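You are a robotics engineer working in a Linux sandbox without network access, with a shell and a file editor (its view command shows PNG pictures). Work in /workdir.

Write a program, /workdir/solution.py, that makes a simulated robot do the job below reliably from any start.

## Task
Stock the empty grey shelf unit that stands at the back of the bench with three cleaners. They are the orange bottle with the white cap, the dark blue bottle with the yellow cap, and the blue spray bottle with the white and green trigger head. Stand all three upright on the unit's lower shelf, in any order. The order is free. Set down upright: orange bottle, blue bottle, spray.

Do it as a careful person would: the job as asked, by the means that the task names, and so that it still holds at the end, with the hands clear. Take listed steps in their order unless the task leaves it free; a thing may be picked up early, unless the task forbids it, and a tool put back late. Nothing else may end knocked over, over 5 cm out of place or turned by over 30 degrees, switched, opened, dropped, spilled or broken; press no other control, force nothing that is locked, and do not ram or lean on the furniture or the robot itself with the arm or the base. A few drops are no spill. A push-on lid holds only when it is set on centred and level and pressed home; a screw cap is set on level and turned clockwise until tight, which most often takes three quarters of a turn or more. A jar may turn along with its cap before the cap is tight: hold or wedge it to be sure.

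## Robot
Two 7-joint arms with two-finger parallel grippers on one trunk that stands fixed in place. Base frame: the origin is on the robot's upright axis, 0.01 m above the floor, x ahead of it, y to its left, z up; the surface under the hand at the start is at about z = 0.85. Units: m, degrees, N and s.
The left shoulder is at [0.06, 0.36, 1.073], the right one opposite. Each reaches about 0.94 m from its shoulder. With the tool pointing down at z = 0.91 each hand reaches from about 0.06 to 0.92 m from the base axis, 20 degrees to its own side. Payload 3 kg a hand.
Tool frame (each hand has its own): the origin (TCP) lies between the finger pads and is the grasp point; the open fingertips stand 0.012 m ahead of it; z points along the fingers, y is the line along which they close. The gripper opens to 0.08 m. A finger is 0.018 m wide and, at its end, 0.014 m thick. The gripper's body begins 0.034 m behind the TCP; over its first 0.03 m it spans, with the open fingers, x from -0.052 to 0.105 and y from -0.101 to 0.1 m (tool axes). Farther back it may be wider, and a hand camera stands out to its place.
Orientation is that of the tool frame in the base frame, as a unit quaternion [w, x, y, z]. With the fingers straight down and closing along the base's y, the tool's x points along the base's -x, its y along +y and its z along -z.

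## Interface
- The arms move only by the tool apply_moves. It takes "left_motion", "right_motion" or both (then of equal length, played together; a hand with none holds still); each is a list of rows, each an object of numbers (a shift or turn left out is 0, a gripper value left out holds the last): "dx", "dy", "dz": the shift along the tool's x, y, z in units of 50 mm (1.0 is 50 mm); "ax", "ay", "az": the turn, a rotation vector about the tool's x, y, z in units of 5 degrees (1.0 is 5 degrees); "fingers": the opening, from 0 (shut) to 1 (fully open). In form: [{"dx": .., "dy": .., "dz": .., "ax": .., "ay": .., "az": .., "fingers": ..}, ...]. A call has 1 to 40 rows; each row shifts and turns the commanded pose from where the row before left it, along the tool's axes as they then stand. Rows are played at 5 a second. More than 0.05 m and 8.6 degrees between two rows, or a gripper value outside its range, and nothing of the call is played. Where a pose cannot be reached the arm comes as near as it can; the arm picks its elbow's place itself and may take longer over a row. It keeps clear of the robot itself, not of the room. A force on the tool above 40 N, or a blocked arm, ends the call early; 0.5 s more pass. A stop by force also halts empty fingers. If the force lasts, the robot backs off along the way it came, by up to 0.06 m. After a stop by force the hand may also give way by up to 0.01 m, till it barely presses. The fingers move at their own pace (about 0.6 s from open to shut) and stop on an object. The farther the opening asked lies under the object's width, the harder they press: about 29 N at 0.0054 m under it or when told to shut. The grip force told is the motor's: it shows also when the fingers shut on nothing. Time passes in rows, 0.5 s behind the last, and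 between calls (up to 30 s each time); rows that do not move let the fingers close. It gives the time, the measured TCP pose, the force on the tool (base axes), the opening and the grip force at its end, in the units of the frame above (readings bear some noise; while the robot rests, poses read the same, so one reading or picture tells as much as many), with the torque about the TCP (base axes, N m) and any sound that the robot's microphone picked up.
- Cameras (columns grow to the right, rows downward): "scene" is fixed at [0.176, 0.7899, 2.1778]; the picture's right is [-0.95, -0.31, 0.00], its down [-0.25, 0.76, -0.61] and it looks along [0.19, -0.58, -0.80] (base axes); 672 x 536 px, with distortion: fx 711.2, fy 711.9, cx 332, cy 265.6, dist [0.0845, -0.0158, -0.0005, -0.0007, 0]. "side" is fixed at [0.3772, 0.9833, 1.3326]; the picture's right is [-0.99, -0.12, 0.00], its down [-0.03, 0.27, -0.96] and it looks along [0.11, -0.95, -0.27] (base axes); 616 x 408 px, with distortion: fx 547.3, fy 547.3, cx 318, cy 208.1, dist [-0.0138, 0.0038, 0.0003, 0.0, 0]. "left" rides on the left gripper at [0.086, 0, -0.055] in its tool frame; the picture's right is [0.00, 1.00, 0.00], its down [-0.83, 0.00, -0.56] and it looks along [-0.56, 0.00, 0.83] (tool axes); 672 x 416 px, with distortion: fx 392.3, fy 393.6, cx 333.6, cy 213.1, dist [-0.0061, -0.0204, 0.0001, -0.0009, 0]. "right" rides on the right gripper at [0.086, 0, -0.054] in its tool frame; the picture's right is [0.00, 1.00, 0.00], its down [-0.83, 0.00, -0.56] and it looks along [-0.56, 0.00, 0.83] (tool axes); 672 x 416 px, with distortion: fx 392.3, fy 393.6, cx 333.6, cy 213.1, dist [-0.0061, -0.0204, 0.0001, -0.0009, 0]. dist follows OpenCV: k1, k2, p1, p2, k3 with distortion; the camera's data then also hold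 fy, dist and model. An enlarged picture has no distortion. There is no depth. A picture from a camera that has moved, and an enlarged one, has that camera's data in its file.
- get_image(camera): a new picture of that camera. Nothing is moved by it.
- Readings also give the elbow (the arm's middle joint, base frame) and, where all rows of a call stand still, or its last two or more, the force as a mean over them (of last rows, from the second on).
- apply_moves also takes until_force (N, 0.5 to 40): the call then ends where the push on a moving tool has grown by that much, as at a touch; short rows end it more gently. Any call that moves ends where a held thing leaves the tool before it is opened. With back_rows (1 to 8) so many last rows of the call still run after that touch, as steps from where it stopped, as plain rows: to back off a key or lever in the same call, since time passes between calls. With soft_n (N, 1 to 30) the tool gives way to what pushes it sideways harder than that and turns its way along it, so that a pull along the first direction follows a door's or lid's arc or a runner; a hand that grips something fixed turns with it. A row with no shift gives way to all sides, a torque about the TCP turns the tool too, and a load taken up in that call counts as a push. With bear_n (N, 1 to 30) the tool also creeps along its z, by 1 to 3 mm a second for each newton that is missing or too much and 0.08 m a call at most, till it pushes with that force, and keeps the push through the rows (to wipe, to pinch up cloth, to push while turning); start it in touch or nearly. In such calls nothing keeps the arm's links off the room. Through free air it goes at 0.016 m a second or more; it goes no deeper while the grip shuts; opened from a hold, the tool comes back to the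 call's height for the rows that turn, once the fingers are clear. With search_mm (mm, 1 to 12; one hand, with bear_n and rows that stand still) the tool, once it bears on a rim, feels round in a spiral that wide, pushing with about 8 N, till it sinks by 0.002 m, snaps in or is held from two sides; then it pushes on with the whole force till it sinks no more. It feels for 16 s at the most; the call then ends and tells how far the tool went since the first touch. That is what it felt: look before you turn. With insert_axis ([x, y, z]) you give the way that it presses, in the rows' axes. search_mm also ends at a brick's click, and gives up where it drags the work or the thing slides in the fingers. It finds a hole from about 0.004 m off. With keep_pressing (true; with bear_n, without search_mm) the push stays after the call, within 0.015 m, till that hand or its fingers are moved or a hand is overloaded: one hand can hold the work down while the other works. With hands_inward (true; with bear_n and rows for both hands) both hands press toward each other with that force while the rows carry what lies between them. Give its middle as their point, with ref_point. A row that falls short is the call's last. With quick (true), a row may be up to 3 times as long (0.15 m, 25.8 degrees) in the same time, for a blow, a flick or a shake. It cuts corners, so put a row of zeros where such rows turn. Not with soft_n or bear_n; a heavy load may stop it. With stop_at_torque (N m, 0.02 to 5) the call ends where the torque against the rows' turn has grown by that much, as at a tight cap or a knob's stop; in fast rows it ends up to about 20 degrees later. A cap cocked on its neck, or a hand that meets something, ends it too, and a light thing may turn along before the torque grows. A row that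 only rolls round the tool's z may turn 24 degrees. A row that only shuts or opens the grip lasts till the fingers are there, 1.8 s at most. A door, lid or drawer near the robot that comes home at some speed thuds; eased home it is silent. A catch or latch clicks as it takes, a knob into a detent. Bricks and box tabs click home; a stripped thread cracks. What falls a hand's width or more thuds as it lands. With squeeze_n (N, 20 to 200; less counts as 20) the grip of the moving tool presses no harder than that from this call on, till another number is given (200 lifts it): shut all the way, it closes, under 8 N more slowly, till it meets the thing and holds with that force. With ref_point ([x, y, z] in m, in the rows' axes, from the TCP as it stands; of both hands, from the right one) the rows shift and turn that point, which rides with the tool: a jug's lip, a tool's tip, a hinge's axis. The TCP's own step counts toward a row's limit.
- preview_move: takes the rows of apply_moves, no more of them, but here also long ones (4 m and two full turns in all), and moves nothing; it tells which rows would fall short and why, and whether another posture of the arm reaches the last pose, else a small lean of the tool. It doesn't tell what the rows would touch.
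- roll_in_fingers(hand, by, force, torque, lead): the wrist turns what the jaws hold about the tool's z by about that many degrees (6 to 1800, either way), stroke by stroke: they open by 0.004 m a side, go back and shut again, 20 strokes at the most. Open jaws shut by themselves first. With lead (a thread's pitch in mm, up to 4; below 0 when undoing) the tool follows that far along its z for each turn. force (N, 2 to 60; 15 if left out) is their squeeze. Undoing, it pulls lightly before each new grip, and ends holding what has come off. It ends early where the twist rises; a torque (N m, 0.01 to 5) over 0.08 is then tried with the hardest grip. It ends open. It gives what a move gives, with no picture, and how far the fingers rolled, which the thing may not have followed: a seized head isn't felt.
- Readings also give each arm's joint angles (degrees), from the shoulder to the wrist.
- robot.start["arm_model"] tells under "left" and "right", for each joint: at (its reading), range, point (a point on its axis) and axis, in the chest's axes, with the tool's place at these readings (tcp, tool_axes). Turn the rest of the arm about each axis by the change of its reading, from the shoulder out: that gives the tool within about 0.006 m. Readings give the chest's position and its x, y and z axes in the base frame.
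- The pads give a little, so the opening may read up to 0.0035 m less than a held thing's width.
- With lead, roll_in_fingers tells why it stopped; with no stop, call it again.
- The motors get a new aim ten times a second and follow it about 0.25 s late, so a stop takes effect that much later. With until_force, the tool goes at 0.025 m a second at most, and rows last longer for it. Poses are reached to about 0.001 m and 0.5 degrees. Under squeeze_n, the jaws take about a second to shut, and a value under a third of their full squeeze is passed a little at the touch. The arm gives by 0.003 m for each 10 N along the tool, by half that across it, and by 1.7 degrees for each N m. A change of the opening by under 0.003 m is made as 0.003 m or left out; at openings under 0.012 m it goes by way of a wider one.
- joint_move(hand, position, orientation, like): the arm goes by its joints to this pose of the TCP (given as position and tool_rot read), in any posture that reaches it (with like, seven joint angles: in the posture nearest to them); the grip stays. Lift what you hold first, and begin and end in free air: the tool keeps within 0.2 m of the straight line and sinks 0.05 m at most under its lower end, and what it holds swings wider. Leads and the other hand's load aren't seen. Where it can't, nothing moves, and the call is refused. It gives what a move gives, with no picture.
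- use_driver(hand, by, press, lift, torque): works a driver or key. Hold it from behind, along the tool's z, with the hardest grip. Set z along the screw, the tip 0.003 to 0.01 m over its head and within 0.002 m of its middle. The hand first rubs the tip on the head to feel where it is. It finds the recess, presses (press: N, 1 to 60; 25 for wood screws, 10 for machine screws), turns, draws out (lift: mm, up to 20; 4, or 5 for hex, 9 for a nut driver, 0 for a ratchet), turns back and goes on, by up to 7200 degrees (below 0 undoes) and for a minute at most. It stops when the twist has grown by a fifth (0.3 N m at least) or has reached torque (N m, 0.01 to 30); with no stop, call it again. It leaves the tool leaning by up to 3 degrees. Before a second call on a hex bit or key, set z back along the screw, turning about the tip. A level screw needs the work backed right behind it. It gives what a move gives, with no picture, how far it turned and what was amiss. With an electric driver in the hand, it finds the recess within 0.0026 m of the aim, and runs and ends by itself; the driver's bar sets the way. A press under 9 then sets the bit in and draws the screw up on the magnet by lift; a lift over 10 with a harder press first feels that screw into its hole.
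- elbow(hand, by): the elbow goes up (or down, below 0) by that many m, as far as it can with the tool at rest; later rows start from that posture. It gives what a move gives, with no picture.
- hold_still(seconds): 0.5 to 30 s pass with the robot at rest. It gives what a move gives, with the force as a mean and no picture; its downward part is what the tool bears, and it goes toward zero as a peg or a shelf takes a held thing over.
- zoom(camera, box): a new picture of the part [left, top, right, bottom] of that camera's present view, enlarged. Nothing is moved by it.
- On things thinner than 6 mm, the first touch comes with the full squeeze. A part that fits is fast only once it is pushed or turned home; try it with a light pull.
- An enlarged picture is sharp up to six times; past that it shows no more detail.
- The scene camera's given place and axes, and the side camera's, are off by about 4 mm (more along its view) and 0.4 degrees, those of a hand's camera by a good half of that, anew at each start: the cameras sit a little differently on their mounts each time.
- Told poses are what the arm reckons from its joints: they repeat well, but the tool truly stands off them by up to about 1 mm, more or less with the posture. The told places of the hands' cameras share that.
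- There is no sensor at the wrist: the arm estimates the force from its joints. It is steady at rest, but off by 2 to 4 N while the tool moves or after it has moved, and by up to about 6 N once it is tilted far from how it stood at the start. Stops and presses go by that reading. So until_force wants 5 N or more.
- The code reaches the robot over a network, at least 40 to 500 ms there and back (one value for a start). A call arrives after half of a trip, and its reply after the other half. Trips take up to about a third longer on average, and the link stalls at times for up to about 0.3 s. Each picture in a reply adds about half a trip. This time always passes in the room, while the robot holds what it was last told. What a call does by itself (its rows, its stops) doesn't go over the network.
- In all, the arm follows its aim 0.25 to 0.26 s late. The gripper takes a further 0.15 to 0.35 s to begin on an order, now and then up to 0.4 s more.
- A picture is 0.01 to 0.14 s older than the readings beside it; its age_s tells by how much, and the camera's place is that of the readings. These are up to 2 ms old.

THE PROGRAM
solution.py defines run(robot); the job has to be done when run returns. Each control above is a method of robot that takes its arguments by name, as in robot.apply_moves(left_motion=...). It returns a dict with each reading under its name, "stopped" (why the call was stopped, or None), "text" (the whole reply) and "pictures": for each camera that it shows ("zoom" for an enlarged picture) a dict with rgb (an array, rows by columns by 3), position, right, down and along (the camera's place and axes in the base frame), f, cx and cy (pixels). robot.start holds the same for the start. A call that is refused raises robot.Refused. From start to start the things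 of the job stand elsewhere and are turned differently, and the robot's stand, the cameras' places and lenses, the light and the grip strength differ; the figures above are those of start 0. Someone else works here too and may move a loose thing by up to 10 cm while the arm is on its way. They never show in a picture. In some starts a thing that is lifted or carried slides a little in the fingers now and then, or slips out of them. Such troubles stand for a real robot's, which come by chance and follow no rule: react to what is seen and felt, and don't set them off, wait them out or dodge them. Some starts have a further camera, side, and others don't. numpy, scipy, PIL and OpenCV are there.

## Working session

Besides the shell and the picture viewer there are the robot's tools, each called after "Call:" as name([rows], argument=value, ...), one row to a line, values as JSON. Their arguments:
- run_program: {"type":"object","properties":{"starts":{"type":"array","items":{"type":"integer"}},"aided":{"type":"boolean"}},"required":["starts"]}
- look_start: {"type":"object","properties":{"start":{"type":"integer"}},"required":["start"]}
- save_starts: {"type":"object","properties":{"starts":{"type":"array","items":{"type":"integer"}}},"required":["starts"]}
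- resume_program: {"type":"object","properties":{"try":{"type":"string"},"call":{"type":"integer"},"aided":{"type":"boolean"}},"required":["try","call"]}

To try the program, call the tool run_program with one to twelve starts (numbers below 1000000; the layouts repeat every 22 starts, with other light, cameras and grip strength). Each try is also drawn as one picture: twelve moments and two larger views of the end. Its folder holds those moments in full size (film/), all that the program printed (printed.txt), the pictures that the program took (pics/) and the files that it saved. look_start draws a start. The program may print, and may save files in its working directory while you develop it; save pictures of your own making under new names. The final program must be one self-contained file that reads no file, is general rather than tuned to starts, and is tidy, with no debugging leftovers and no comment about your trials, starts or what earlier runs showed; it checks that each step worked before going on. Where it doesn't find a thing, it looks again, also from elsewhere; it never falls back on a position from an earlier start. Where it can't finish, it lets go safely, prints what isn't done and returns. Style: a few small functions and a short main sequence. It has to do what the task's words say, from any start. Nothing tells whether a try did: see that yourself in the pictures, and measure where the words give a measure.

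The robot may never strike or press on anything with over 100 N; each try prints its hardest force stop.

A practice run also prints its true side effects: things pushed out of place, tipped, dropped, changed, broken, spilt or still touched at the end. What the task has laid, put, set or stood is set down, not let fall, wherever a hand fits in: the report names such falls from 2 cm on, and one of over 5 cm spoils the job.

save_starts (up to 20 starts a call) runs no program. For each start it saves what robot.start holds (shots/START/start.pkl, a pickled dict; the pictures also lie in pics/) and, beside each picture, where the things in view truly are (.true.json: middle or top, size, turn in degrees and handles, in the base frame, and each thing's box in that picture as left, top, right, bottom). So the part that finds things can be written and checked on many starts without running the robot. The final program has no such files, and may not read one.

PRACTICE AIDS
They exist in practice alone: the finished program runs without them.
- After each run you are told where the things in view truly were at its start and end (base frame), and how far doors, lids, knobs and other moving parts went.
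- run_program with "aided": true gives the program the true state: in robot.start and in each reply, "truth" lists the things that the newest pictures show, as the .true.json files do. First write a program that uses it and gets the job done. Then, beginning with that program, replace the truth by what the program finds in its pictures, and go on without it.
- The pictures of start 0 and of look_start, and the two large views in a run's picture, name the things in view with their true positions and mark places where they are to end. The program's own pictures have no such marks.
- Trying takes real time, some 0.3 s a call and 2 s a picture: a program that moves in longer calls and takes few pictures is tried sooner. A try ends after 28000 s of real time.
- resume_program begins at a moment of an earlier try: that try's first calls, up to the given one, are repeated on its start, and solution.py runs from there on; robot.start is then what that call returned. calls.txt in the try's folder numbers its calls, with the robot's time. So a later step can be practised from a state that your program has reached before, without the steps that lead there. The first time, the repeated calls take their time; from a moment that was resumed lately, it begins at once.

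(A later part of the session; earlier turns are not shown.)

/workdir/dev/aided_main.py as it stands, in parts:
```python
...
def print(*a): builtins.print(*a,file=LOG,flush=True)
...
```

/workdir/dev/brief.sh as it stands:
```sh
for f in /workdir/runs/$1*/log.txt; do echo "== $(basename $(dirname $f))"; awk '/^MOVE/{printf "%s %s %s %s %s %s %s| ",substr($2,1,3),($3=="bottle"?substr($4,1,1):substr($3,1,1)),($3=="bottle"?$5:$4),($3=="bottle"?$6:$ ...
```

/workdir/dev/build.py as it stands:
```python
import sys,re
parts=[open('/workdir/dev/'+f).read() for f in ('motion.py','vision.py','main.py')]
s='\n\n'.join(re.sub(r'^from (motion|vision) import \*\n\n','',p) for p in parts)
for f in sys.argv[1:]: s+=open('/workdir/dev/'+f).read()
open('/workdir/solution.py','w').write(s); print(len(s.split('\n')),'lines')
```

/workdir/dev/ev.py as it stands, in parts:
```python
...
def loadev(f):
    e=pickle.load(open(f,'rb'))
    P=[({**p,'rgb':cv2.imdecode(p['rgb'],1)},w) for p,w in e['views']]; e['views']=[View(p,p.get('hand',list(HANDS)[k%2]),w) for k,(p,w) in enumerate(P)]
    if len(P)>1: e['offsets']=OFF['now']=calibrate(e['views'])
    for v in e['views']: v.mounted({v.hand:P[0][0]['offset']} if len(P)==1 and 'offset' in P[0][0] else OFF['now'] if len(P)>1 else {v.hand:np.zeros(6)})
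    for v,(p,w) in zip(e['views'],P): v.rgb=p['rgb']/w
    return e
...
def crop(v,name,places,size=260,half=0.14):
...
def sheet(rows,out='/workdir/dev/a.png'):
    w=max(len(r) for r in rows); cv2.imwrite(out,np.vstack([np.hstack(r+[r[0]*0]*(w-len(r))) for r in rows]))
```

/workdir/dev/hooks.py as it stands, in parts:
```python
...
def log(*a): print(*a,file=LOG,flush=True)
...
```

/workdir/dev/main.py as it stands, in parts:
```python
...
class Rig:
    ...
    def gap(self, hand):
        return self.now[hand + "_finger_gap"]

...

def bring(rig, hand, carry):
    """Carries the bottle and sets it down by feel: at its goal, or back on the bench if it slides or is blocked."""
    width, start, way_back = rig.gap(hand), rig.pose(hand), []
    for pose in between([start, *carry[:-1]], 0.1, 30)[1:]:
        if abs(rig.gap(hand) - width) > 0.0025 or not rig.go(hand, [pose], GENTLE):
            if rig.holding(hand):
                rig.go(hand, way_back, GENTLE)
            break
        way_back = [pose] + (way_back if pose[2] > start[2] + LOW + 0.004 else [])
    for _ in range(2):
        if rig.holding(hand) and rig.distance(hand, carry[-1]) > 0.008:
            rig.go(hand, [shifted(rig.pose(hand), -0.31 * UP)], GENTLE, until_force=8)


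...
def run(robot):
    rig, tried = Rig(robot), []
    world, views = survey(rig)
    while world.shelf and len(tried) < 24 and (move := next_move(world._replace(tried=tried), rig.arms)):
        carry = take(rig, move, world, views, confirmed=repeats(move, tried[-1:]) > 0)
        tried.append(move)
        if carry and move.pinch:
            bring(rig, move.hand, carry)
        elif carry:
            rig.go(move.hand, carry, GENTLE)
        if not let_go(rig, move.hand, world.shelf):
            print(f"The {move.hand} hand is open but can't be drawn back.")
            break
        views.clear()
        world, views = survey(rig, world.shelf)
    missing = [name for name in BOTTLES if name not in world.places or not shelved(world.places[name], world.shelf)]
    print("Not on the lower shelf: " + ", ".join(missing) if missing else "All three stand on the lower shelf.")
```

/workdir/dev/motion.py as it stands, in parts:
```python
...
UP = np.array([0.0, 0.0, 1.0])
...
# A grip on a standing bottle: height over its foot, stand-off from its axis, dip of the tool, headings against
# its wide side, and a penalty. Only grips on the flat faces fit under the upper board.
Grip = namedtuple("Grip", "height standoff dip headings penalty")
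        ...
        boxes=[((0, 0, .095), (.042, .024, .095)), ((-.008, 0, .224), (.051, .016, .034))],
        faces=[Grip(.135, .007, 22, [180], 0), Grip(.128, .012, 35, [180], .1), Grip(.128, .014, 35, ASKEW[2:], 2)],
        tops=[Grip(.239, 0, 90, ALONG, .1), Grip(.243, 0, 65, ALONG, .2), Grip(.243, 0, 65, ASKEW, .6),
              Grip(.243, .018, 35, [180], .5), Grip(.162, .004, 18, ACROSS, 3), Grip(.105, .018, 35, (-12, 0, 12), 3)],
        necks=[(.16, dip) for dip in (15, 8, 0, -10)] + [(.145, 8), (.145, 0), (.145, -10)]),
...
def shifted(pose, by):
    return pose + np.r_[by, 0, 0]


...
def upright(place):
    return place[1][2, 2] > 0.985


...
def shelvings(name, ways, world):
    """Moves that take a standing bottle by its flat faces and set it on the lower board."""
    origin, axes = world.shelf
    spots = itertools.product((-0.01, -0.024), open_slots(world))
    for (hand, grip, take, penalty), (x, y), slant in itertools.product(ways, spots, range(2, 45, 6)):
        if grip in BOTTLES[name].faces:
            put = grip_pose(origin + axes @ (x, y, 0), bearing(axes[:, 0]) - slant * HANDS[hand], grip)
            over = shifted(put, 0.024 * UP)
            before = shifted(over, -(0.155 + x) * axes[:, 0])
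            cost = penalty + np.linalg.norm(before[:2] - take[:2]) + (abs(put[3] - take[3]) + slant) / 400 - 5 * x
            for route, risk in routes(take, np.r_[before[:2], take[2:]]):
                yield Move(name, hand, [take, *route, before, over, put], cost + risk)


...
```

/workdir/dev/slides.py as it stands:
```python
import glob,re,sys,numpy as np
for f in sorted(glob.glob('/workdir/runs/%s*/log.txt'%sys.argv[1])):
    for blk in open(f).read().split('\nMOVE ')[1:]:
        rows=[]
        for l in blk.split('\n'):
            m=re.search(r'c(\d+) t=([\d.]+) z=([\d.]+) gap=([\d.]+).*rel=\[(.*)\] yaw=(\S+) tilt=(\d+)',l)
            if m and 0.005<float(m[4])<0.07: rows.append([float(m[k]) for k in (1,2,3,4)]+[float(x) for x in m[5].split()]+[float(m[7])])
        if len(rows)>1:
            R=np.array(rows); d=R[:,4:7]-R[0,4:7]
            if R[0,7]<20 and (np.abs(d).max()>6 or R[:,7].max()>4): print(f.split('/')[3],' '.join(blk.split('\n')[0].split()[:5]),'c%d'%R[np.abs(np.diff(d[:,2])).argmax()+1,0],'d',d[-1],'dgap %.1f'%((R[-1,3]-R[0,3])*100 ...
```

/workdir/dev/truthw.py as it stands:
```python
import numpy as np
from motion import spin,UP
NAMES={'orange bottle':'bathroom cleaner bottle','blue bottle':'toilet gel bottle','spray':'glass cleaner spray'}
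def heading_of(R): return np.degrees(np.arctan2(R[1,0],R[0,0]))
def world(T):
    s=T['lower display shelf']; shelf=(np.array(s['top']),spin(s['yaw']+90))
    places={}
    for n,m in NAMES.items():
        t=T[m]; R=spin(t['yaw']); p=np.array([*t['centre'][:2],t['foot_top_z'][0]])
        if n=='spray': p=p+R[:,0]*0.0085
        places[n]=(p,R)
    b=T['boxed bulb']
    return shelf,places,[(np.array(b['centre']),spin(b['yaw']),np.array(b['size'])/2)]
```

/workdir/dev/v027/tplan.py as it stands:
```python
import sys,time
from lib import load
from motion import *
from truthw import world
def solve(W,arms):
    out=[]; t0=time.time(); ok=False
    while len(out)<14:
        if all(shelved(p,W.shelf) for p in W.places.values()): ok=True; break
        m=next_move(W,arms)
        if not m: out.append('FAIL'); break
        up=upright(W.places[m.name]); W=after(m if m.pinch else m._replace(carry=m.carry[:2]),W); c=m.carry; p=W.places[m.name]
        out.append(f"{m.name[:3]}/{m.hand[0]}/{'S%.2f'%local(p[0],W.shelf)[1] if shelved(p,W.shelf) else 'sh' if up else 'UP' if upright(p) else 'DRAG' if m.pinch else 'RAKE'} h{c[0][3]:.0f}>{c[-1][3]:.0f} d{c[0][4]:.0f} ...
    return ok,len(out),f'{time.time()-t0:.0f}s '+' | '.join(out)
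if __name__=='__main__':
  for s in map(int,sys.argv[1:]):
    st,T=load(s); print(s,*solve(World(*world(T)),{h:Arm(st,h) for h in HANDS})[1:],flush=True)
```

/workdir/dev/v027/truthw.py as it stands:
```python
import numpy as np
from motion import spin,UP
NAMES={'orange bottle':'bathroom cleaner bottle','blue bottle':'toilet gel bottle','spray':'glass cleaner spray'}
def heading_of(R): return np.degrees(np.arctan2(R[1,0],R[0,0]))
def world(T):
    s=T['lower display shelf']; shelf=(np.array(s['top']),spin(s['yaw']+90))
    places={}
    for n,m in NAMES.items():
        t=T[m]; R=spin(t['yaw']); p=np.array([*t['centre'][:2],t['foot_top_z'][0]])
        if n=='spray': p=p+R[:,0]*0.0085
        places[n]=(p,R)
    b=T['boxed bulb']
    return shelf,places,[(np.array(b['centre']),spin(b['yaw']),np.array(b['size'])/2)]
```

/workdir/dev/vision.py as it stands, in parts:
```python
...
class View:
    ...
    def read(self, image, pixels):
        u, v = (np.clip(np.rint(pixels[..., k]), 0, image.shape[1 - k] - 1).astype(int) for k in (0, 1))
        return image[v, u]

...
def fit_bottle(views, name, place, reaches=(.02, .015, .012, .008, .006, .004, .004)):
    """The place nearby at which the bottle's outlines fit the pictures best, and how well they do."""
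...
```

```bash
cd /workdir; grep -h PROBE runs/031*/log.txt | sort | sed 's#/-0.0##g'; bash dev/brief.sh 031 | grep -v '^$'; python dev/slides.py 031; cd dev; python build.py
```

```text
PROBE blue bottle dip 22 h 112 turn -178 6:0/0 5:0/0 2:1/0 0:2/0
PROBE blue bottle dip 35 h 111 turn -178 13:0/0 9:0/0 8:0/0 6:1/1 4:1/1 1:3/2
PROBE blue bottle dip 35 h 112 turn 178 8:1/0 6:1/1 5:2/1
PROBE blue bottle dip 35 h 116 turn -1 11:0/0 10:0/0 7:0/0 5:1/1 3:2/1
PROBE orange bottle dip 22 h 158 turn -1 13:0/0 10:0/0 9:0/0 7:1/1 4:4/2
PROBE orange bottle dip 35 h 164 turn -1 11:0/0 9:0/0 8:1/0 5:2/1
PROBE orange bottle dip 35 h 164 turn -3 10:0/0 9:0/0 6:1/1 5:2/1 2:4/2
PROBE orange bottle dip 35 h 168 turn -2 11:0/0 8:0/0 6:0/0 5:1/0 2:2/1
PROBE spray dip 22 h 133 turn -179 4:0/0 1:0/0 -1:0/0 -3:0/0 -5:0/0 -6:1/1 -9:5/2
PROBE spray dip 22 h 133 turn 179 6:0/0 4:0/0 1:0/0 0:0/0 -2:0/0 -4:0/0 -5:1/0 -9:5/2
PROBE spray dip 22 h 134 turn -179 4:0/0 2:0/0 -0:0/0 -1:0/0 -4:0/0 -5:0/0 -8:4/2
PROBE spray dip 22 h 137 turn 180 4:0/0 2:0/0 0:0/0 -2:0/0 -3:0/0 -6:0/0 -7:1/0 -10:4/2
PROBE spray dip 35 h 124 turn -178 8:0/0 6:0/0 5:0/0 2:1/1 1:3/2
PROBE spray dip 35 h 241 turn -179 17:0/0 14:0/0 12:0/0 10:0/0 9:0/0 6:0/0 4:0/0 3:0/0 -1:0/0 -2:0/0 -4:0/0 -6:0/0
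== 031_start0
spr l h1>-121 d90>90   7s| spr r h59>37 d22>22   2s| 
   MOVED glass cleaner spray [0.691, 0.034, 0.979] -121.0 -> [0.692, 0.037, 0.98] -121.0 2 t 103.1
   MOVED glass cleaner spray [0.692, 0.037, 0.98] -121.0 -> [0.69, 0.033, 0.979] -121.0 0 t 105.9
ora l h36>-3 d35>35   1s| blu r h124>97 d40>40   2s| blu r h-25>1 d35>35   1s| 
== 031_start111
blu r h128>-2 d65>65   22s| 
   STOP call 16 stopped in row 6 (right hand): the held thing left the tool; the
   c16 t=48.8 z=1.071 gap=0.0180 g=0 Fz=-1.2 rel=[   5.   -5. -119.] yaw=-37 tilt=4
blu r h34>58 d65>65   19s| blu l h-64>-28 d35>35   2s| 
   NOT THERE
blu l h-64>-28 d35>35   2s| spr l h-2>-134 d65>65   16s| spr r h45>40 d65>65   3s| spr r h40>30 d22>22   1s| 
   MOVED glass cleaner spray [0.734, -0.06, 0.985] -140.0 -> [0.737, -0.057, 0.986] -140.0 2 t 353.0
   MOVED glass cleaner spray [0.737, -0.057, 0.986] -140.0 -> [0.733, -0.06, 0.985] -140.0 0 t 355.5
ora r h-2>-0 d35>35   1s| 
== 031_start17
spr l h-58>43 d65>65   6s| spr r h41>33 d35>35   3s| 
   MOVED glass cleaner spray [0.715, 0.004, 0.997] -137.0 -> [0.713, 0.001, 0.996] -137.0 0 t 92.8
SURVEY c65 ev5 n=6 ora up [-498.  107.  -70.] err[-2.  1. -2.] -1 | blu up [-429. -290.  -70.] err[-1.  0. -2.] -2 | spr FALLEN [-187.  -56.  -42.] tilt 91 true 91 err[ 5. -3.  0.] | box[0. 1.]
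spr r h9>53 d65>65 RAKE  2s| 
SURVEY c85 ev7 n=6 ora up [-497.  107.  -70.] err[-0.  1. -2.] -0 | blu up [-429. -290.  -70.] err[-1.  1. -2.] -3 | spr FALLEN [-117.  -48.  -43.] tilt 90 true 91 err[6. 4. 3.] | box[2. 0.]
spr l h32>54 d90>90 RAKE  2s| 
SURVEY c104 ev9 n=6 ora up [-497.  107.  -70.] err[-1.  1. -2.] -1 | blu up [-429. -290.  -70.] err[-1.  0. -2.] -2 | spr FALLEN [-91. -21. -44.] tilt 90 true 91 err[4. 6. 1.] | box[2. 0.]
blu r h-63>-3 d35>35   2s| 
   MOVED toilet gel bottle [0.454, -0.275, 0.963] 119.0 -> [0.453, -0.272, 0.961] 119.0 0 t 252.3
SURVEY c140 ev11 n=6 ora up [-497.  107.  -70.] err[-0.  0. -2.] -0 | blu SHELF [-12.  -2.   0.] err[-2. -1. -2.] 1 | spr FALLEN [-91. -21. -44.] tilt 90 true 91 err[5. 6. 1.] | box[2. 1.]
ora r h-30>-47 d90>90   31s| 
SURVEY c164 ev13 n=6 ora up [-272.  -70.  -70.] err[-1. -0. -2.] 1 | blu SHELF [-12.  -1.   0.] err[-2. -0. -2.] 1 | spr FALLEN [-91. -21. -44.] tilt 90 true 91 err[4. 7. 1.] | box[1. 1.]
ora r h-46>-3 d22>22   1s| 
   MOVED bathroom cleaner bottle [0.63, -0.068, 0.981] -47.0 -> [0.633, -0.07, 0.982] -47.0 2 t 418.5
   MOVED bathroom cleaner bottle [0.633, -0.07, 0.982] -47.0 -> [0.63, -0.067, 0.981] -47.0 0 t 420.6
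SURVEY c196 ev15 n=6 ora SHELF [ -12. -128.    0.] err[-2. -1. -2.] 2 | blu SHELF [-12.  -3.   0.] err[-2. -2. -2.] 3 | spr FALLEN [-91. -22. -43.] tilt 90 true 91 err[4. 5. 1.] | box[ 1. -0.]
spr l h-29>-60 d82>83   1s| 
   STOP call 203 stopped in row 9 (left hand): the held thing left the tool; the
   c203 t=486.9 z=0.901 gap=0.0410 g=8 Fz=2.7 rel=[ 48.  -4. -10.] yaw=95 tilt=91
SURVEY c219 ev17 n=6 ora SHELF [ -13. -127.    0.] err[-2. -0. -2.] 2 | blu SHELF [-13.  -2.   0.] err[-4. -1. -2.] 2 | spr FALLEN [-75. -17. -44.] tilt 90 true 91 err[3. 6. 0.] | box[1. 1.]
spr l h-25>-60 d82>83   1s| 
SURVEY c242 ev19 n=6 ora SHELF [ -12. -127.    0.] err[-2. -0. -2.] 2 | blu SHELF [-13.  -2.   0.] err[-3. -1. -2.] 2 | spr FALLEN [-330.   -1.  -41.] tilt 90 true 91 err[5. 5. 2.] | box[0. 1.]
spr l h-59>-60 d90>91   0s| 
SURVEY c263 ev21 n=6 ora SHELF [ -12. -127.    0.] err[-2. -0. -2.] 1 | blu SHELF [-12.  -2.   0.] err[-2. -1. -2.] 2 | spr FALLEN [-335.   -4.  -42.] tilt 90 true 91 err[6. 4. 3.] | box[1. 1.]
spr r h120>120 d98>11   0s| spr r h29>115 d65>65   3s| 
   STOP call 293 stopped in row 6 (right hand): the held thing left the tool; th
   c293 t=678.6 z=1.138 gap=0.0000 g=20 Fz=1.1 rel=[  -2.    1. -141.] yaw=1 tilt=1
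spr r h33>115 d65>65   3s| spr l h-65>-19 d22>22   0s| 
   MOVED glass cleaner spray [0.646, 0.048, 0.997] 115.0 -> [0.647, 0.044, 0.997] 115.0 2 t 772.5
   MOVED glass cleaner spray [0.647, 0.044, 0.997] 115.0 -> [0.645, 0.049, 0.996] 115.0 0 t 775.0
== 031_start4
spr r h83>44 d35>35   5s| spr r h41>40 d22>22   3s| 
   MOVED glass cleaner spray [0.696, 0.05, 0.979] -137.0 -> [0.699, 0.053, 0.98] -137.0 2 t 99.0
   MOVED glass cleaner spray [0.699, 0.053, 0.98] -137.0 -> [0.696, 0.05, 0.979] -137.0 0 t 101.5
ora l h57>-0 d35>35   2s| 
   MOVED bathroom cleaner bottle [0.407, 0.19, 0.965] 54.0 -> [0.406, 0.186, 0.963] 54.0 0 t 162.3
blu l h-73>-20 d65>65   6s| blu l h-21>-0 d22>22   1s| 
031_start111 blue bottle right h128>-2 d65>65 c16 d [  3.  -4. -28.] dgap -11.5 tilt 4.0
031_start111 spray left h-2>-134 d65>65 z1.097 c103 d [ -1.   0. -20.] dgap -0.3 tilt 1.0
031_start17 spray right h41>33 d35>35 z0.993 c47 d [  3.   0. -34.] dgap -2.8 tilt 22.0
031_start17 orange bottle right h-46>-3 d22>22 c176 d [ 2.  0. -7.] dgap -0.8 tilt 2.0
895 lines
```

```bash
cd /workdir; grep -A18 "MOVE spray right h41>33" runs/031_start17/log.txt | cut -c1-120; grep -A6 "MOVE spray right h29>115" runs/031_start17/log.txt | cut -c1-120;  grep -A7 "MOVE spray left h-2>-134" runs/031_start111/log.txt | cut -c1-120; grep -A5 "MOVE blue bottle right h128" runs/031_start111/log.txt | cut -c1-120
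```

```text
MOVE spray right h41>33 d35>35 z0.993 cost 0.31 to [-10.  -0.   0.] 3s
   homed
   c38 t=85.3 z=0.991 gap=0.0800 g=0 Fz=-1.1 rel=[10.  0.  5.] yaw=-178 tilt=0
PROBE spray dip 35 h 124 turn -178 8:0/0/-0.0 6:0/0/-0.0 5:0/0/-0.0 2:1/1/-0.0 1:3/2/-0.0
   MOVED glass cleaner spray [0.715, 0.004, 0.997] -137.0 -> [0.713, 0.001, 0.996] -137.0 0 t 92.8
   c45 t=95.0 z=0.991 gap=0.0449 g=25 Fz=-1.1 rel=[ 9. -0.  5.] yaw=-178 tilt=0
   c46 t=97.2 z=1.023 gap=0.0449 g=25 Fz=-5.6 rel=[ 9. -1.  5.] yaw=-178 tilt=1
   c47 t=100.1 z=1.025 gap=0.0425 g=20 Fz=1.1 rel=[ 14.   1. -25.] yaw=-179 tilt=11
   c48 t=103.2 z=1.084 gap=0.0425 g=20 Fz=-6.1 rel=[ 13.   1. -25.] yaw=-179 tilt=11
   c49 t=107.2 z=1.087 gap=0.0421 g=24 Fz=-6.2 rel=[ 11.   0. -28.] yaw=-179 tilt=22
   c50 t=113.2 z=1.027 gap=0.0421 g=25 Fz=3.8 rel=[ 11.   1. -29.] yaw=-179 tilt=22
   c51 t=114.4 z=1.026 gap=0.0421 g=25 Fz=-5.3 rel=[ 11.   0. -28.] yaw=-179 tilt=22 touch
   c52 t=115.7 z=1.027 gap=0.0421 g=24 Fz=-4.5 rel=[ 12.   0. -29.] yaw=-179 tilt=22 touch
   c53 t=117.0 z=1.027 gap=0.0800 g=0 Fz=-1.3 rel=[  61.   32. -100.] yaw=-86 tilt=73
   c54 t=118.7 z=1.026 gap=0.0800 g=0 Fz=-1.1 rel=[ 132.   49. -136.] yaw=-62 tilt=91
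   c55 t=123.8 z=1.449 gap=0.0800 g=0 Fz=-0.1 rel=[ 565.  213. -559.] yaw=-41 tilt=91
SURVEY c65 ev5 n=6 ora up [-498.  107.  -70.] err[-2.  1. -2.] -1 | blu up [-429. -290.  -70.] err[-1.  0. -2.] -2 | spr
MOVE spray right h9>53 d65>65 z0.899 RAKE cost -0.23 to [-164.  -54.   18.] 2s
   homed
MOVE spray right h29>115 d65>65 z1.108 cost 0.34 to [-270.   54.  -70.] 3s
   homed
   c291 t=674.7 z=1.109 gap=0.0800 g=0 Fz=-1.4 rel=[   0.   -0. -113.] yaw=-3 tilt=0
   c292 t=676.4 z=1.109 gap=0.0242 g=25 Fz=-1.2 rel=[   0.    0. -113.] yaw=0 tilt=0
   STOP call 293 stopped in row 6 (right hand): the held thing left the tool; the commanded pose is now the
   c293 t=678.6 z=1.138 gap=0.0000 g=20 Fz=1.1 rel=[  -2.    1. -141.] yaw=1 tilt=1
   c294 t=679.9 z=1.138 gap=0.0800 g=0 Fz=-0.1 rel=[  -3.   -2. -142.] yaw=1 tilt=0
MOVE spray left h-2>-134 d65>65 z1.097 cost 0.88 to [-350.   69.  -70.] 16s
   homed
   c101 t=246.2 z=1.098 gap=0.0799 g=0 Fz=0.4 rel=[   3.    2. -113.] yaw=12 tilt=0
   c102 t=247.8 z=1.098 gap=0.0241 g=43 Fz=1.0 rel=[   5.   -0. -113.] yaw=-0 tilt=0
   c103 t=250.0 z=1.127 gap=0.0238 g=43 Fz=-4.0 rel=[   5.    2. -131.] yaw=0 tilt=1
   c104 t=253.6 z=1.127 gap=0.0238 g=44 Fz=-3.1 rel=[   6.    0. -131.] yaw=0 tilt=0
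   c105 t=257.1 z=1.127 gap=0.0238 g=44 Fz=-5.3 rel=[   5.    1. -131.] yaw=-0 tilt=1
   c106 t=260.7 z=1.128 gap=0.0238 g=42 Fz=-6.1 rel=[   4.    1. -134.] yaw=0 tilt=1
MOVE blue bottle right h128>-2 d65>65 z1.041 cost 0.68 to [-200.  125.  -70.] 22s
   homed
   c14 t=45.1 z=1.042 gap=0.0799 g=0 Fz=-0.9 rel=[  1.  -2. -92.] yaw=-61 tilt=0
   c15 t=47.0 z=1.042 gap=0.0295 g=43 Fz=-0.2 rel=[  2.  -1. -91.] yaw=-61 tilt=0
   STOP call 16 stopped in row 6 (right hand): the held thing left the tool; the commanded pose is now the
   c16 t=48.8 z=1.071 gap=0.0180 g=0 Fz=-1.2 rel=[   5.   -5. -119.] yaw=-37 tilt=4
```

```bash
cd /workdir/dev; python - <<'E'
import glob,re,sys,numpy as np,collections
Q=collections.defaultdict(list); B=collections.defaultdict(list)
for f in sorted(glob.glob('/workdir/runs/*/log.txt')):
    for blk in open(f).read().split('\nMOVE ')[1:]:
        rows=[]; head=blk.split('\n')[0]
        for l in blk.split('\n'):
            m=re.search(r'gap=([\d.]+) g=(\d+).*rel=\[(.*)\] yaw=(\S+) tilt=(\d+)',l)
            if m and 0.005<float(m[1])<0.07 and int(m[2])>5: rows.append([float(m[1])*1000,float(m[3].split()[2]),float(m[5])])
        if len(rows)>1 and rows[0][2]<20:
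            R=np.array(rows); d=R-R[0]; dip=int(re.search(r' d(\d+)',head)[1]); key=(head[:3],'face' if R[0,0]>38 else 'top')
            for g,z,t in d[1:]:
                if abs(z)<=3: Q[key].append(g)
                else: B[key].append((int(z),round(float(g),1)))
for k in sorted(Q): print(k,len(Q[k]),np.percentile(Q[k],[0,1,5,95,99,100]).round(1),sorted(set(B[k])))
E
cat > t17.py <<'E'
from ev import *
S=[];r=[]
for f in sorted(glob.glob('../runs/03[01]*/ev*_close.pkl')):
    e=loadev(f); v=e['views'][0]; p,q=fit_bottle([v],e['name'],e['place'],[.005]); S.append(q)
    if q<.22: print(f,e['name'],round(q,2)); r.append(crop(v,e['name'],[e['place'],p],400,.13))
print(np.sort(S).round(2)); sheet([r[:4]])
E
OMP_NUM_THREADS=1 python t17.py
```

```text
('blu', 'face') 200 [-0.6 -0.6 -0.   0.7  0.8  0.8] [(-11, -1.2), (-10, -1.2), (-6, -0.8), (-6, -0.2), (-5, -0.8), (-5, -0.4), (-5, -0.2), (-4, -0.6), (-4, 0.0), (-4, 0.3)]
('blu', 'top') 115 [-0.2 -0.2 -0.2  0.2  0.3  0.3] []
('ora', 'face') 210 [-0.5 -0.3 -0.3  0.6  0.8  0.8] [(-7, -0.8), (-6, -0.8), (-4, -0.5), (-4, -0.4), (-4, -0.3)]
('ora', 'top') 96 [-0.2 -0.2 -0.2  0.   0.   0. ] [(-28, 0.0), (-27, -0.7), (-27, 0.0)]
('spr', 'face') 173 [-0.4 -0.4  0.   0.2  0.3  0.4] [(-51, -5.8), (-51, -5.4), (-34, -2.8), (-33, -2.8), (-30, -2.4), (-22, -2.4), (-20, -0.7), (-19, -0.7), (-17, -0.6), (-15, -4.8), (-15, -4.5)]
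('spr', 'top') 147 [-0.2 -0.2  0.   0.   0.   0. ] [(-22, -0.3), (-21, -0.3), (-20, -0.4), (-20, -0.3), (-19, -0.4), (-18, -0.3)]
../runs/030_start5/ev04_close.pkl spray 0.2
../runs/031_start111/ev06_close.pkl blue bottle 0.17
[0.17 0.2  0.22 0.22 0.22 0.22 0.23 0.23 0.23 0.24 0.25 0.26 0.26 0.26
 0.26 0.27 0.27 0.27 0.27 0.28 0.28 0.28 0.29 0.29 0.29 0.29 0.29 0.29
 0.3  0.3  0.3  0.31 0.31 0.31 0.31 0.31 0.32 0.32 0.33 0.33 0.34 0.34
 0.34 0.34 0.35 0.35 0.36 0.36 0.37]
```

View /workdir/dev/a.png

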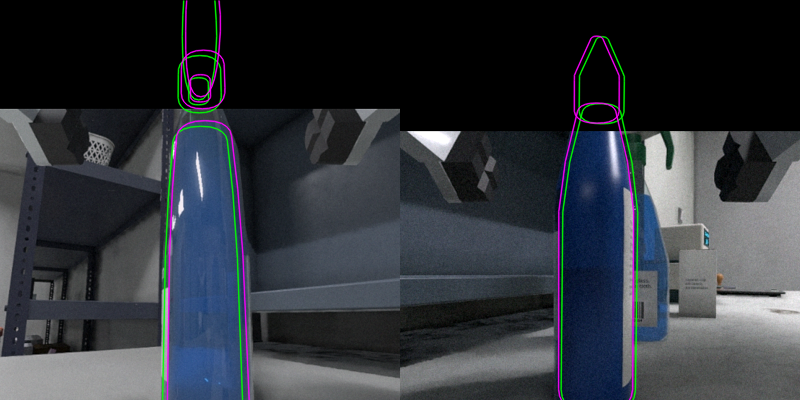

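```bash
cd /workdir/dev; python - <<'E'
s=open('motion.py').read()
s=s.replace("over = shifted(put, 0.024 * UP)","over = shifted(put, min(0.034, 0.19 - grip.height) * UP)")
s=s.replace("Grip(.243, .018, 35, [180], .5)","Grip(.241, .006, 35, [180], .4)").replace("Grip(.128, .012, 35, [180], .1)","Grip(.128, .011, 35, [180], .1)")
s=s.replace("""its wide side, and a penalty. Only grips on the flat faces fit under the upper board.""","""its wide side, and a penalty. Only grips on the flat faces fit under the upper board. They are high, so that the
# bottle hangs below them; on the spray the trigger leaves room for that only from behind.""")
open('motion.py','w').write(s)
s=open('main.py').read()
s=s.replace('''def bring(rig, hand, carry):
    """Carries the bottle and sets it down by feel: at its goal, or back on the bench if it slides or is blocked."""''','''def bring(rig, hand, carry, slack):
    """Carries the bottle and sets it down by feel: at its goal, or back on the bench if it slides or is blocked.

    The bottles taper, so a slide shows as fingers that have closed by more than the slack.
    """''')
s=s.replace("if abs(rig.gap(hand) - width) > 0.0025 or","if rig.gap(hand) < width - slack or")
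s=s.replace("bring(rig, move.hand, carry)","bring(rig, move.hand, carry, slack=0.0012 if upright(world.places[move.name]) else 0.0025)")
open('main.py','w').write(s)
E
export OMP_NUM_THREADS=1; python tplan.py $(seq 0 2 21) > o1.txt 2>&1 & python tplan.py $(seq 1 2 21) > o2.txt 2>&1; wait; cat o1.txt o2.txt | sort -n | awk '/FAIL|ASK|HIGH/{print "\n"$0;next}{printf "%s:%s/%s ",$1,$2,$3}'; python build.py; awk 'length>120' ../solution.py; cp ../solution.py solution_v032.py
```

```text
0:5/11s 1:5/36s 2:5/18s 3:6/26s 4:5/11s 5:4/5s 6:6/17s 7:5/14s 8:5/11s 9:5/9s 10:5/6s 11:6/71s 12:4/7s 13:5/14s 14:6/22s 15:4/7s 16:5/10s 17:5/8s 18:5/14s 19:5/9s 20:6/18s 21:6/9s 899 lines
```

Call:
run_program(starts=[113,114,115,116,117])

```text
start 113: the program ran to its end; ended at 415 s after 157 calls; force stops 0; side effects: none; picture: runs/032_start113/film.png
truly, at the start (base frame, m): bathroom cleaner bottle middle [0.405, 0.084, 0.982], turned -102.0 degrees; lower display shelf top [0.906, 0.037, 0.939], turned -84.0 degrees; toilet gel bottle middle [0.364, -0.179, 0.963], turned 151.0 degrees; glass cleaner spray middle [0.696, -0.076, 0.998], turned -30.0 degrees; bathroom cleaner cap middle [0.405, 0.084, 1.083], turned -102.0 degrees; toilet gel cap middle [0.364, -0.179, 1.064], turned 151.0 degrees; front glass spray trigger middle [0.669, -0.06, 1.082], turned to -0.0 degrees (shut 0.0, open 20.0); boxed bulb middle [0.736, -0.245, 0.926], turned -72.0 degrees; print key middle [0.79, -0.428, 0.971], slid to -0.0 (shut 0.0, open 0.002)
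truly, at the end (base frame, m): bathroom cleaner bottle middle [0.867, 0.149, 1.052], turned -28.0 degrees; lower display shelf top [0.906, 0.037, 0.939], turned -84.0 degrees; toilet gel bottle middle [0.911, -0.095, 1.033], turned -159.0 degrees; glass cleaner spray middle [0.874, 0.031, 1.068], turned -133.0 degrees
truly, parts that move: front glass spray trigger turns from 0 (shut) to 20 (open) degrees: -0 at the start, -0 to -0 on the way, -0 at the end; print key slides from 0 (shut) to 2 (open) mm: -0 at the start, -0 to -0 on the way, -0 at the end; labeller roll lid turns from 0 (shut) to 105 (open) degrees: -0 at the start, -0 to -0 on the way, -0 at the end; clear key slides from 0 (shut) to 2 (open) mm: -0 at the start, -0 to -0 on the way, -0 at the end; left bench drawer slides from 0 (shut) to 330 (open) mm: 0 at the start, 0 to 0 on the way, 0 at the end
All three stand on the lower shelf.

start 114: the program ran to its end; ended at 302 s after 132 calls; force stops 0; side effects: none; picture: runs/032_start114/film.png
truly, at the start (base frame, m): bathroom cleaner bottle middle [0.406, 0.187, 0.963], turned 54.0 degrees; lower display shelf top [0.889, 0.05, 0.92], turned -88.0 degrees; toilet gel bottle middle [0.529, -0.272, 0.944], turned 107.0 degrees; glass cleaner spray middle [0.741, 0.005, 0.979], turned -96.0 degrees; bathroom cleaner cap middle [0.406, 0.187, 1.065], turned 54.0 degrees; toilet gel cap middle [0.529, -0.272, 1.045], turned 107.0 degrees; front glass spray trigger middle [0.744, 0.037, 1.064], turned to -0.0 degrees (shut 0.0, open 20.0); boxed bulb middle [0.695, -0.203, 0.908], turned -76.0 degrees; print key middle [0.735, -0.405, 0.952], slid to -0.0 (shut 0.0, open 0.002); clear key middle [0.737, -0.46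, 0.952], slid to -0.0 (shut 0.0, open 0.002); labeller roll lid middle [0.823, -0.432, 0.956], turned to -0.0 degrees (shut 0.0, open 105.0)
truly, at the end (base frame, m): bathroom cleaner bottle middle [0.875, 0.172, 1.034], turned -4.0 degrees; lower display shelf top [0.889, 0.05, 0.92], turned -88.0 degrees; toilet gel bottle middle [0.883, -0.076, 1.014], turned 3.0 degrees; glass cleaner spray middle [0.884, 0.055, 1.049], turned -141.0 degrees
truly, parts that move: front glass spray trigger turns from 0 (shut) to 20 (open) degrees: -0 at the start, -0 to -0 on the way, -0 at the end; print key slides from 0 (shut) to 2 (open) mm: -0 at the start, -0 to -0 on the way, -0 at the end; clear key slides from 0 (shut) to 2 (open) mm: -0 at the start, -0 to -0 on the way, -0 at the end; labeller roll lid turns from 0 (shut) to 105 (open) degrees: -0 at the start, -0 to -0 on the way, -0 at the end; left bench drawer slides from 0 (shut) to 330 (open) mm: 0 at the start, 0 to 0 on the way, 0 at the end
All three stand on the lower shelf.

start 115: the program ran to its end; ended at 234 s after 109 calls; force stops 0; side effects: none; picture: runs/032_start115/film.png
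truly, at the start (base frame, m): bathroom cleaner bottle middle [0.411, 0.234, 0.981], turned -73.0 degrees; lower display shelf top [0.92, 0.019, 0.938], turned -96.0 degrees; toilet gel bottle middle [0.583, -0.23, 0.962], turned 160.0 degrees; glass cleaner spray middle [0.77, 0.011, 0.997], turned 140.0 degrees; toilet gel cap middle [0.583, -0.23, 1.063], turned 160.0 degrees; bathroom cleaner cap middle [0.411, 0.234, 1.083], turned -73.0 degrees; boxed bulb middle [0.692, -0.241, 0.926], turned -84.0 degrees; front glass spray trigger middle [0.794, -0.01, 1.082], turned to -0.0 degrees (shut 0.0, open 20.0); print key middle [0.708, -0.411, 0.97], slid to -0.0 (shut 0.0, open 0.002); clear key middle [0.703, -0.466, 0.97], slid to -0.0 (shut 0.0, open 0.002)
truly, at the end (base frame, m): bathroom cleaner bottle middle [0.926, 0.145, 1.051], turned -20.0 degrees; lower display shelf top [0.92, 0.019, 0.938], turned -96.0 degrees; toilet gel bottle middle [0.898, -0.106, 1.032], turned 176.0 degrees; glass cleaner spray middle [0.902, 0.017, 1.067], turned 138.0 degrees
truly, parts that move: front glass spray trigger turns from 0 (shut) to 20 (open) degrees: -0 at the start, -0 to -0 on the way, -0 at the end; print key slides from 0 (shut) to 2 (open) mm: -0 at the start, -0 to -0 on the way, -0 at the end; clear key slides from 0 (shut) to 2 (open) mm: -0 at the start, -0 to -0 on the way, -0 at the end; left bench drawer slides from 0 (shut) to 330 (open) mm: 0 at the start, 0 to 0 on the way, 0 at the end; labeller roll lid turns from 0 (shut) to 105 (open) degrees: -0 at the start, -0 to -0 on the way, -0 at the end
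All three stand on the lower shelf.

start 116: the program ran to its end; ended at 318 s after 136 calls; force stops 0; side effects: none; picture: runs/032_start116/film.png
truly, at the start (base frame, m): bathroom cleaner bottle middle [0.42, 0.105, 0.965], turned 96.0 degrees; lower display shelf top [0.905, 0.012, 0.922], turned -87.0 degrees; toilet gel bottle middle [0.341, 0.024, 0.946], turned 57.0 degrees; glass cleaner spray middle [0.54, -0.272, 0.981], turned 158.0 degrees; front glass spray trigger middle [0.57, -0.284, 1.066], turned to -0.0 degrees (shut 0.0, open 20.0); bathroom cleaner cap middle [0.42, 0.105, 1.067], turned 96.0 degrees; toilet gel cap middle [0.341, 0.024, 1.047], turned 57.0 degrees; boxed bulb middle [0.719, -0.262, 0.91], turned -75.0 degrees; print key middle [0.763, -0.447, 0.954], slid to -0.0 (shut 0.0, open 0.002)
truly, at the end (base frame, m): bathroom cleaner bottle middle [0.897, 0.012, 1.035], turned 165.0 degrees; lower display shelf top [0.905, 0.012, 0.922], turned -87.0 degrees; toilet gel bottle middle [0.9, -0.114, 1.016], turned 9.0 degrees; glass cleaner spray middle [0.88, 0.132, 1.051], turned 149.0 degrees
truly, parts that move: front glass spray trigger turns from 0 (shut) to 20 (open) degrees: -0 at the start, -0 to -0 on the way, -0 at the end; print key slides from 0 (shut) to 2 (open) mm: -0 at the start, -0 to -0 on the way, -0 at the end; left bench drawer slides from 0 (shut) to 330 (open) mm: 0 at the start, 0 to 0 on the way, 0 at the end; clear key slides from 0 (shut) to 2 (open) mm: -0 at the start, -0 to -0 on the way, -0 at the end; labeller roll lid turns from 0 (shut) to 105 (open) degrees: -0 at the start, -0 to -0 on the way, -0 at the end
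All three stand on the lower shelf.

start 117: the program ran to its end; ended at 265 s after 116 calls; force stops 0; side effects: none; picture: runs/032_start117/film.png
truly, at the start (base frame, m): bathroom cleaner bottle middle [0.379, 0.094, 0.969], turned 88.0 degrees; lower display shelf top [0.871, -0.041, 0.926], turned -91.0 degrees; toilet gel bottle middle [0.272, -0.012, 0.95], turned -169.0 degrees; glass cleaner spray middle [0.579, -0.112, 0.985], turned -87.0 degrees; front glass spray trigger middle [0.578, -0.08, 1.07], turned to -0.0 degrees (shut 0.0, open 20.0); bathroom cleaner cap middle [0.379, 0.094, 1.071], turned 88.0 degrees; boxed bulb middle [0.688, -0.349, 0.914], turned -79.0 degrees; print key middle [0.699, -0.489, 0.958], slid to -0.0 (shut 0.0, open 0.002); clear key middle [0.698, -0.544, 0.958], slid to -0.0 (shut 0.0, open 0.002); labeller roll lid middle [0.785, -0.52, 0.962], turned to -0.0 degrees (shut 0.0, open 105.0); toilet gel cap middle [0.272, -0.012, 1.051], turned -169.0 degrees
truly, at the end (base frame, m): bathroom cleaner bottle middle [0.865, 0.086, 1.039], turned 177.0 degrees; lower display shelf top [0.871, -0.041, 0.926], turned -91.0 degrees; toilet gel bottle middle [0.859, -0.167, 1.02], turned -163.0 degrees; glass cleaner spray middle [0.867, -0.038, 1.055], turned -149.0 degrees
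truly, parts that move: front glass spray trigger turns from 0 (shut) to 20 (open) degrees: -0 at the start, -0 to -0 on the way, -0 at the end; print key slides from 0 (shut) to 2 (open) mm: -0 at the start, -0 to -0 on the way, -0 at the end; clear key slides from 0 (shut) to 2 (open) mm: -0 at the start, -0 to -0 on the way, -0 at the end; labeller roll lid turns from 0 (shut) to 105 (open) degrees: -0 at the start, -0 to -0 on the way, -0 at the end; left bench drawer slides from 0 (shut) to 330 (open) mm: 0 at the start, 0 to 0 on the way, 0 at the end
All three stand on the lower shelf.
```

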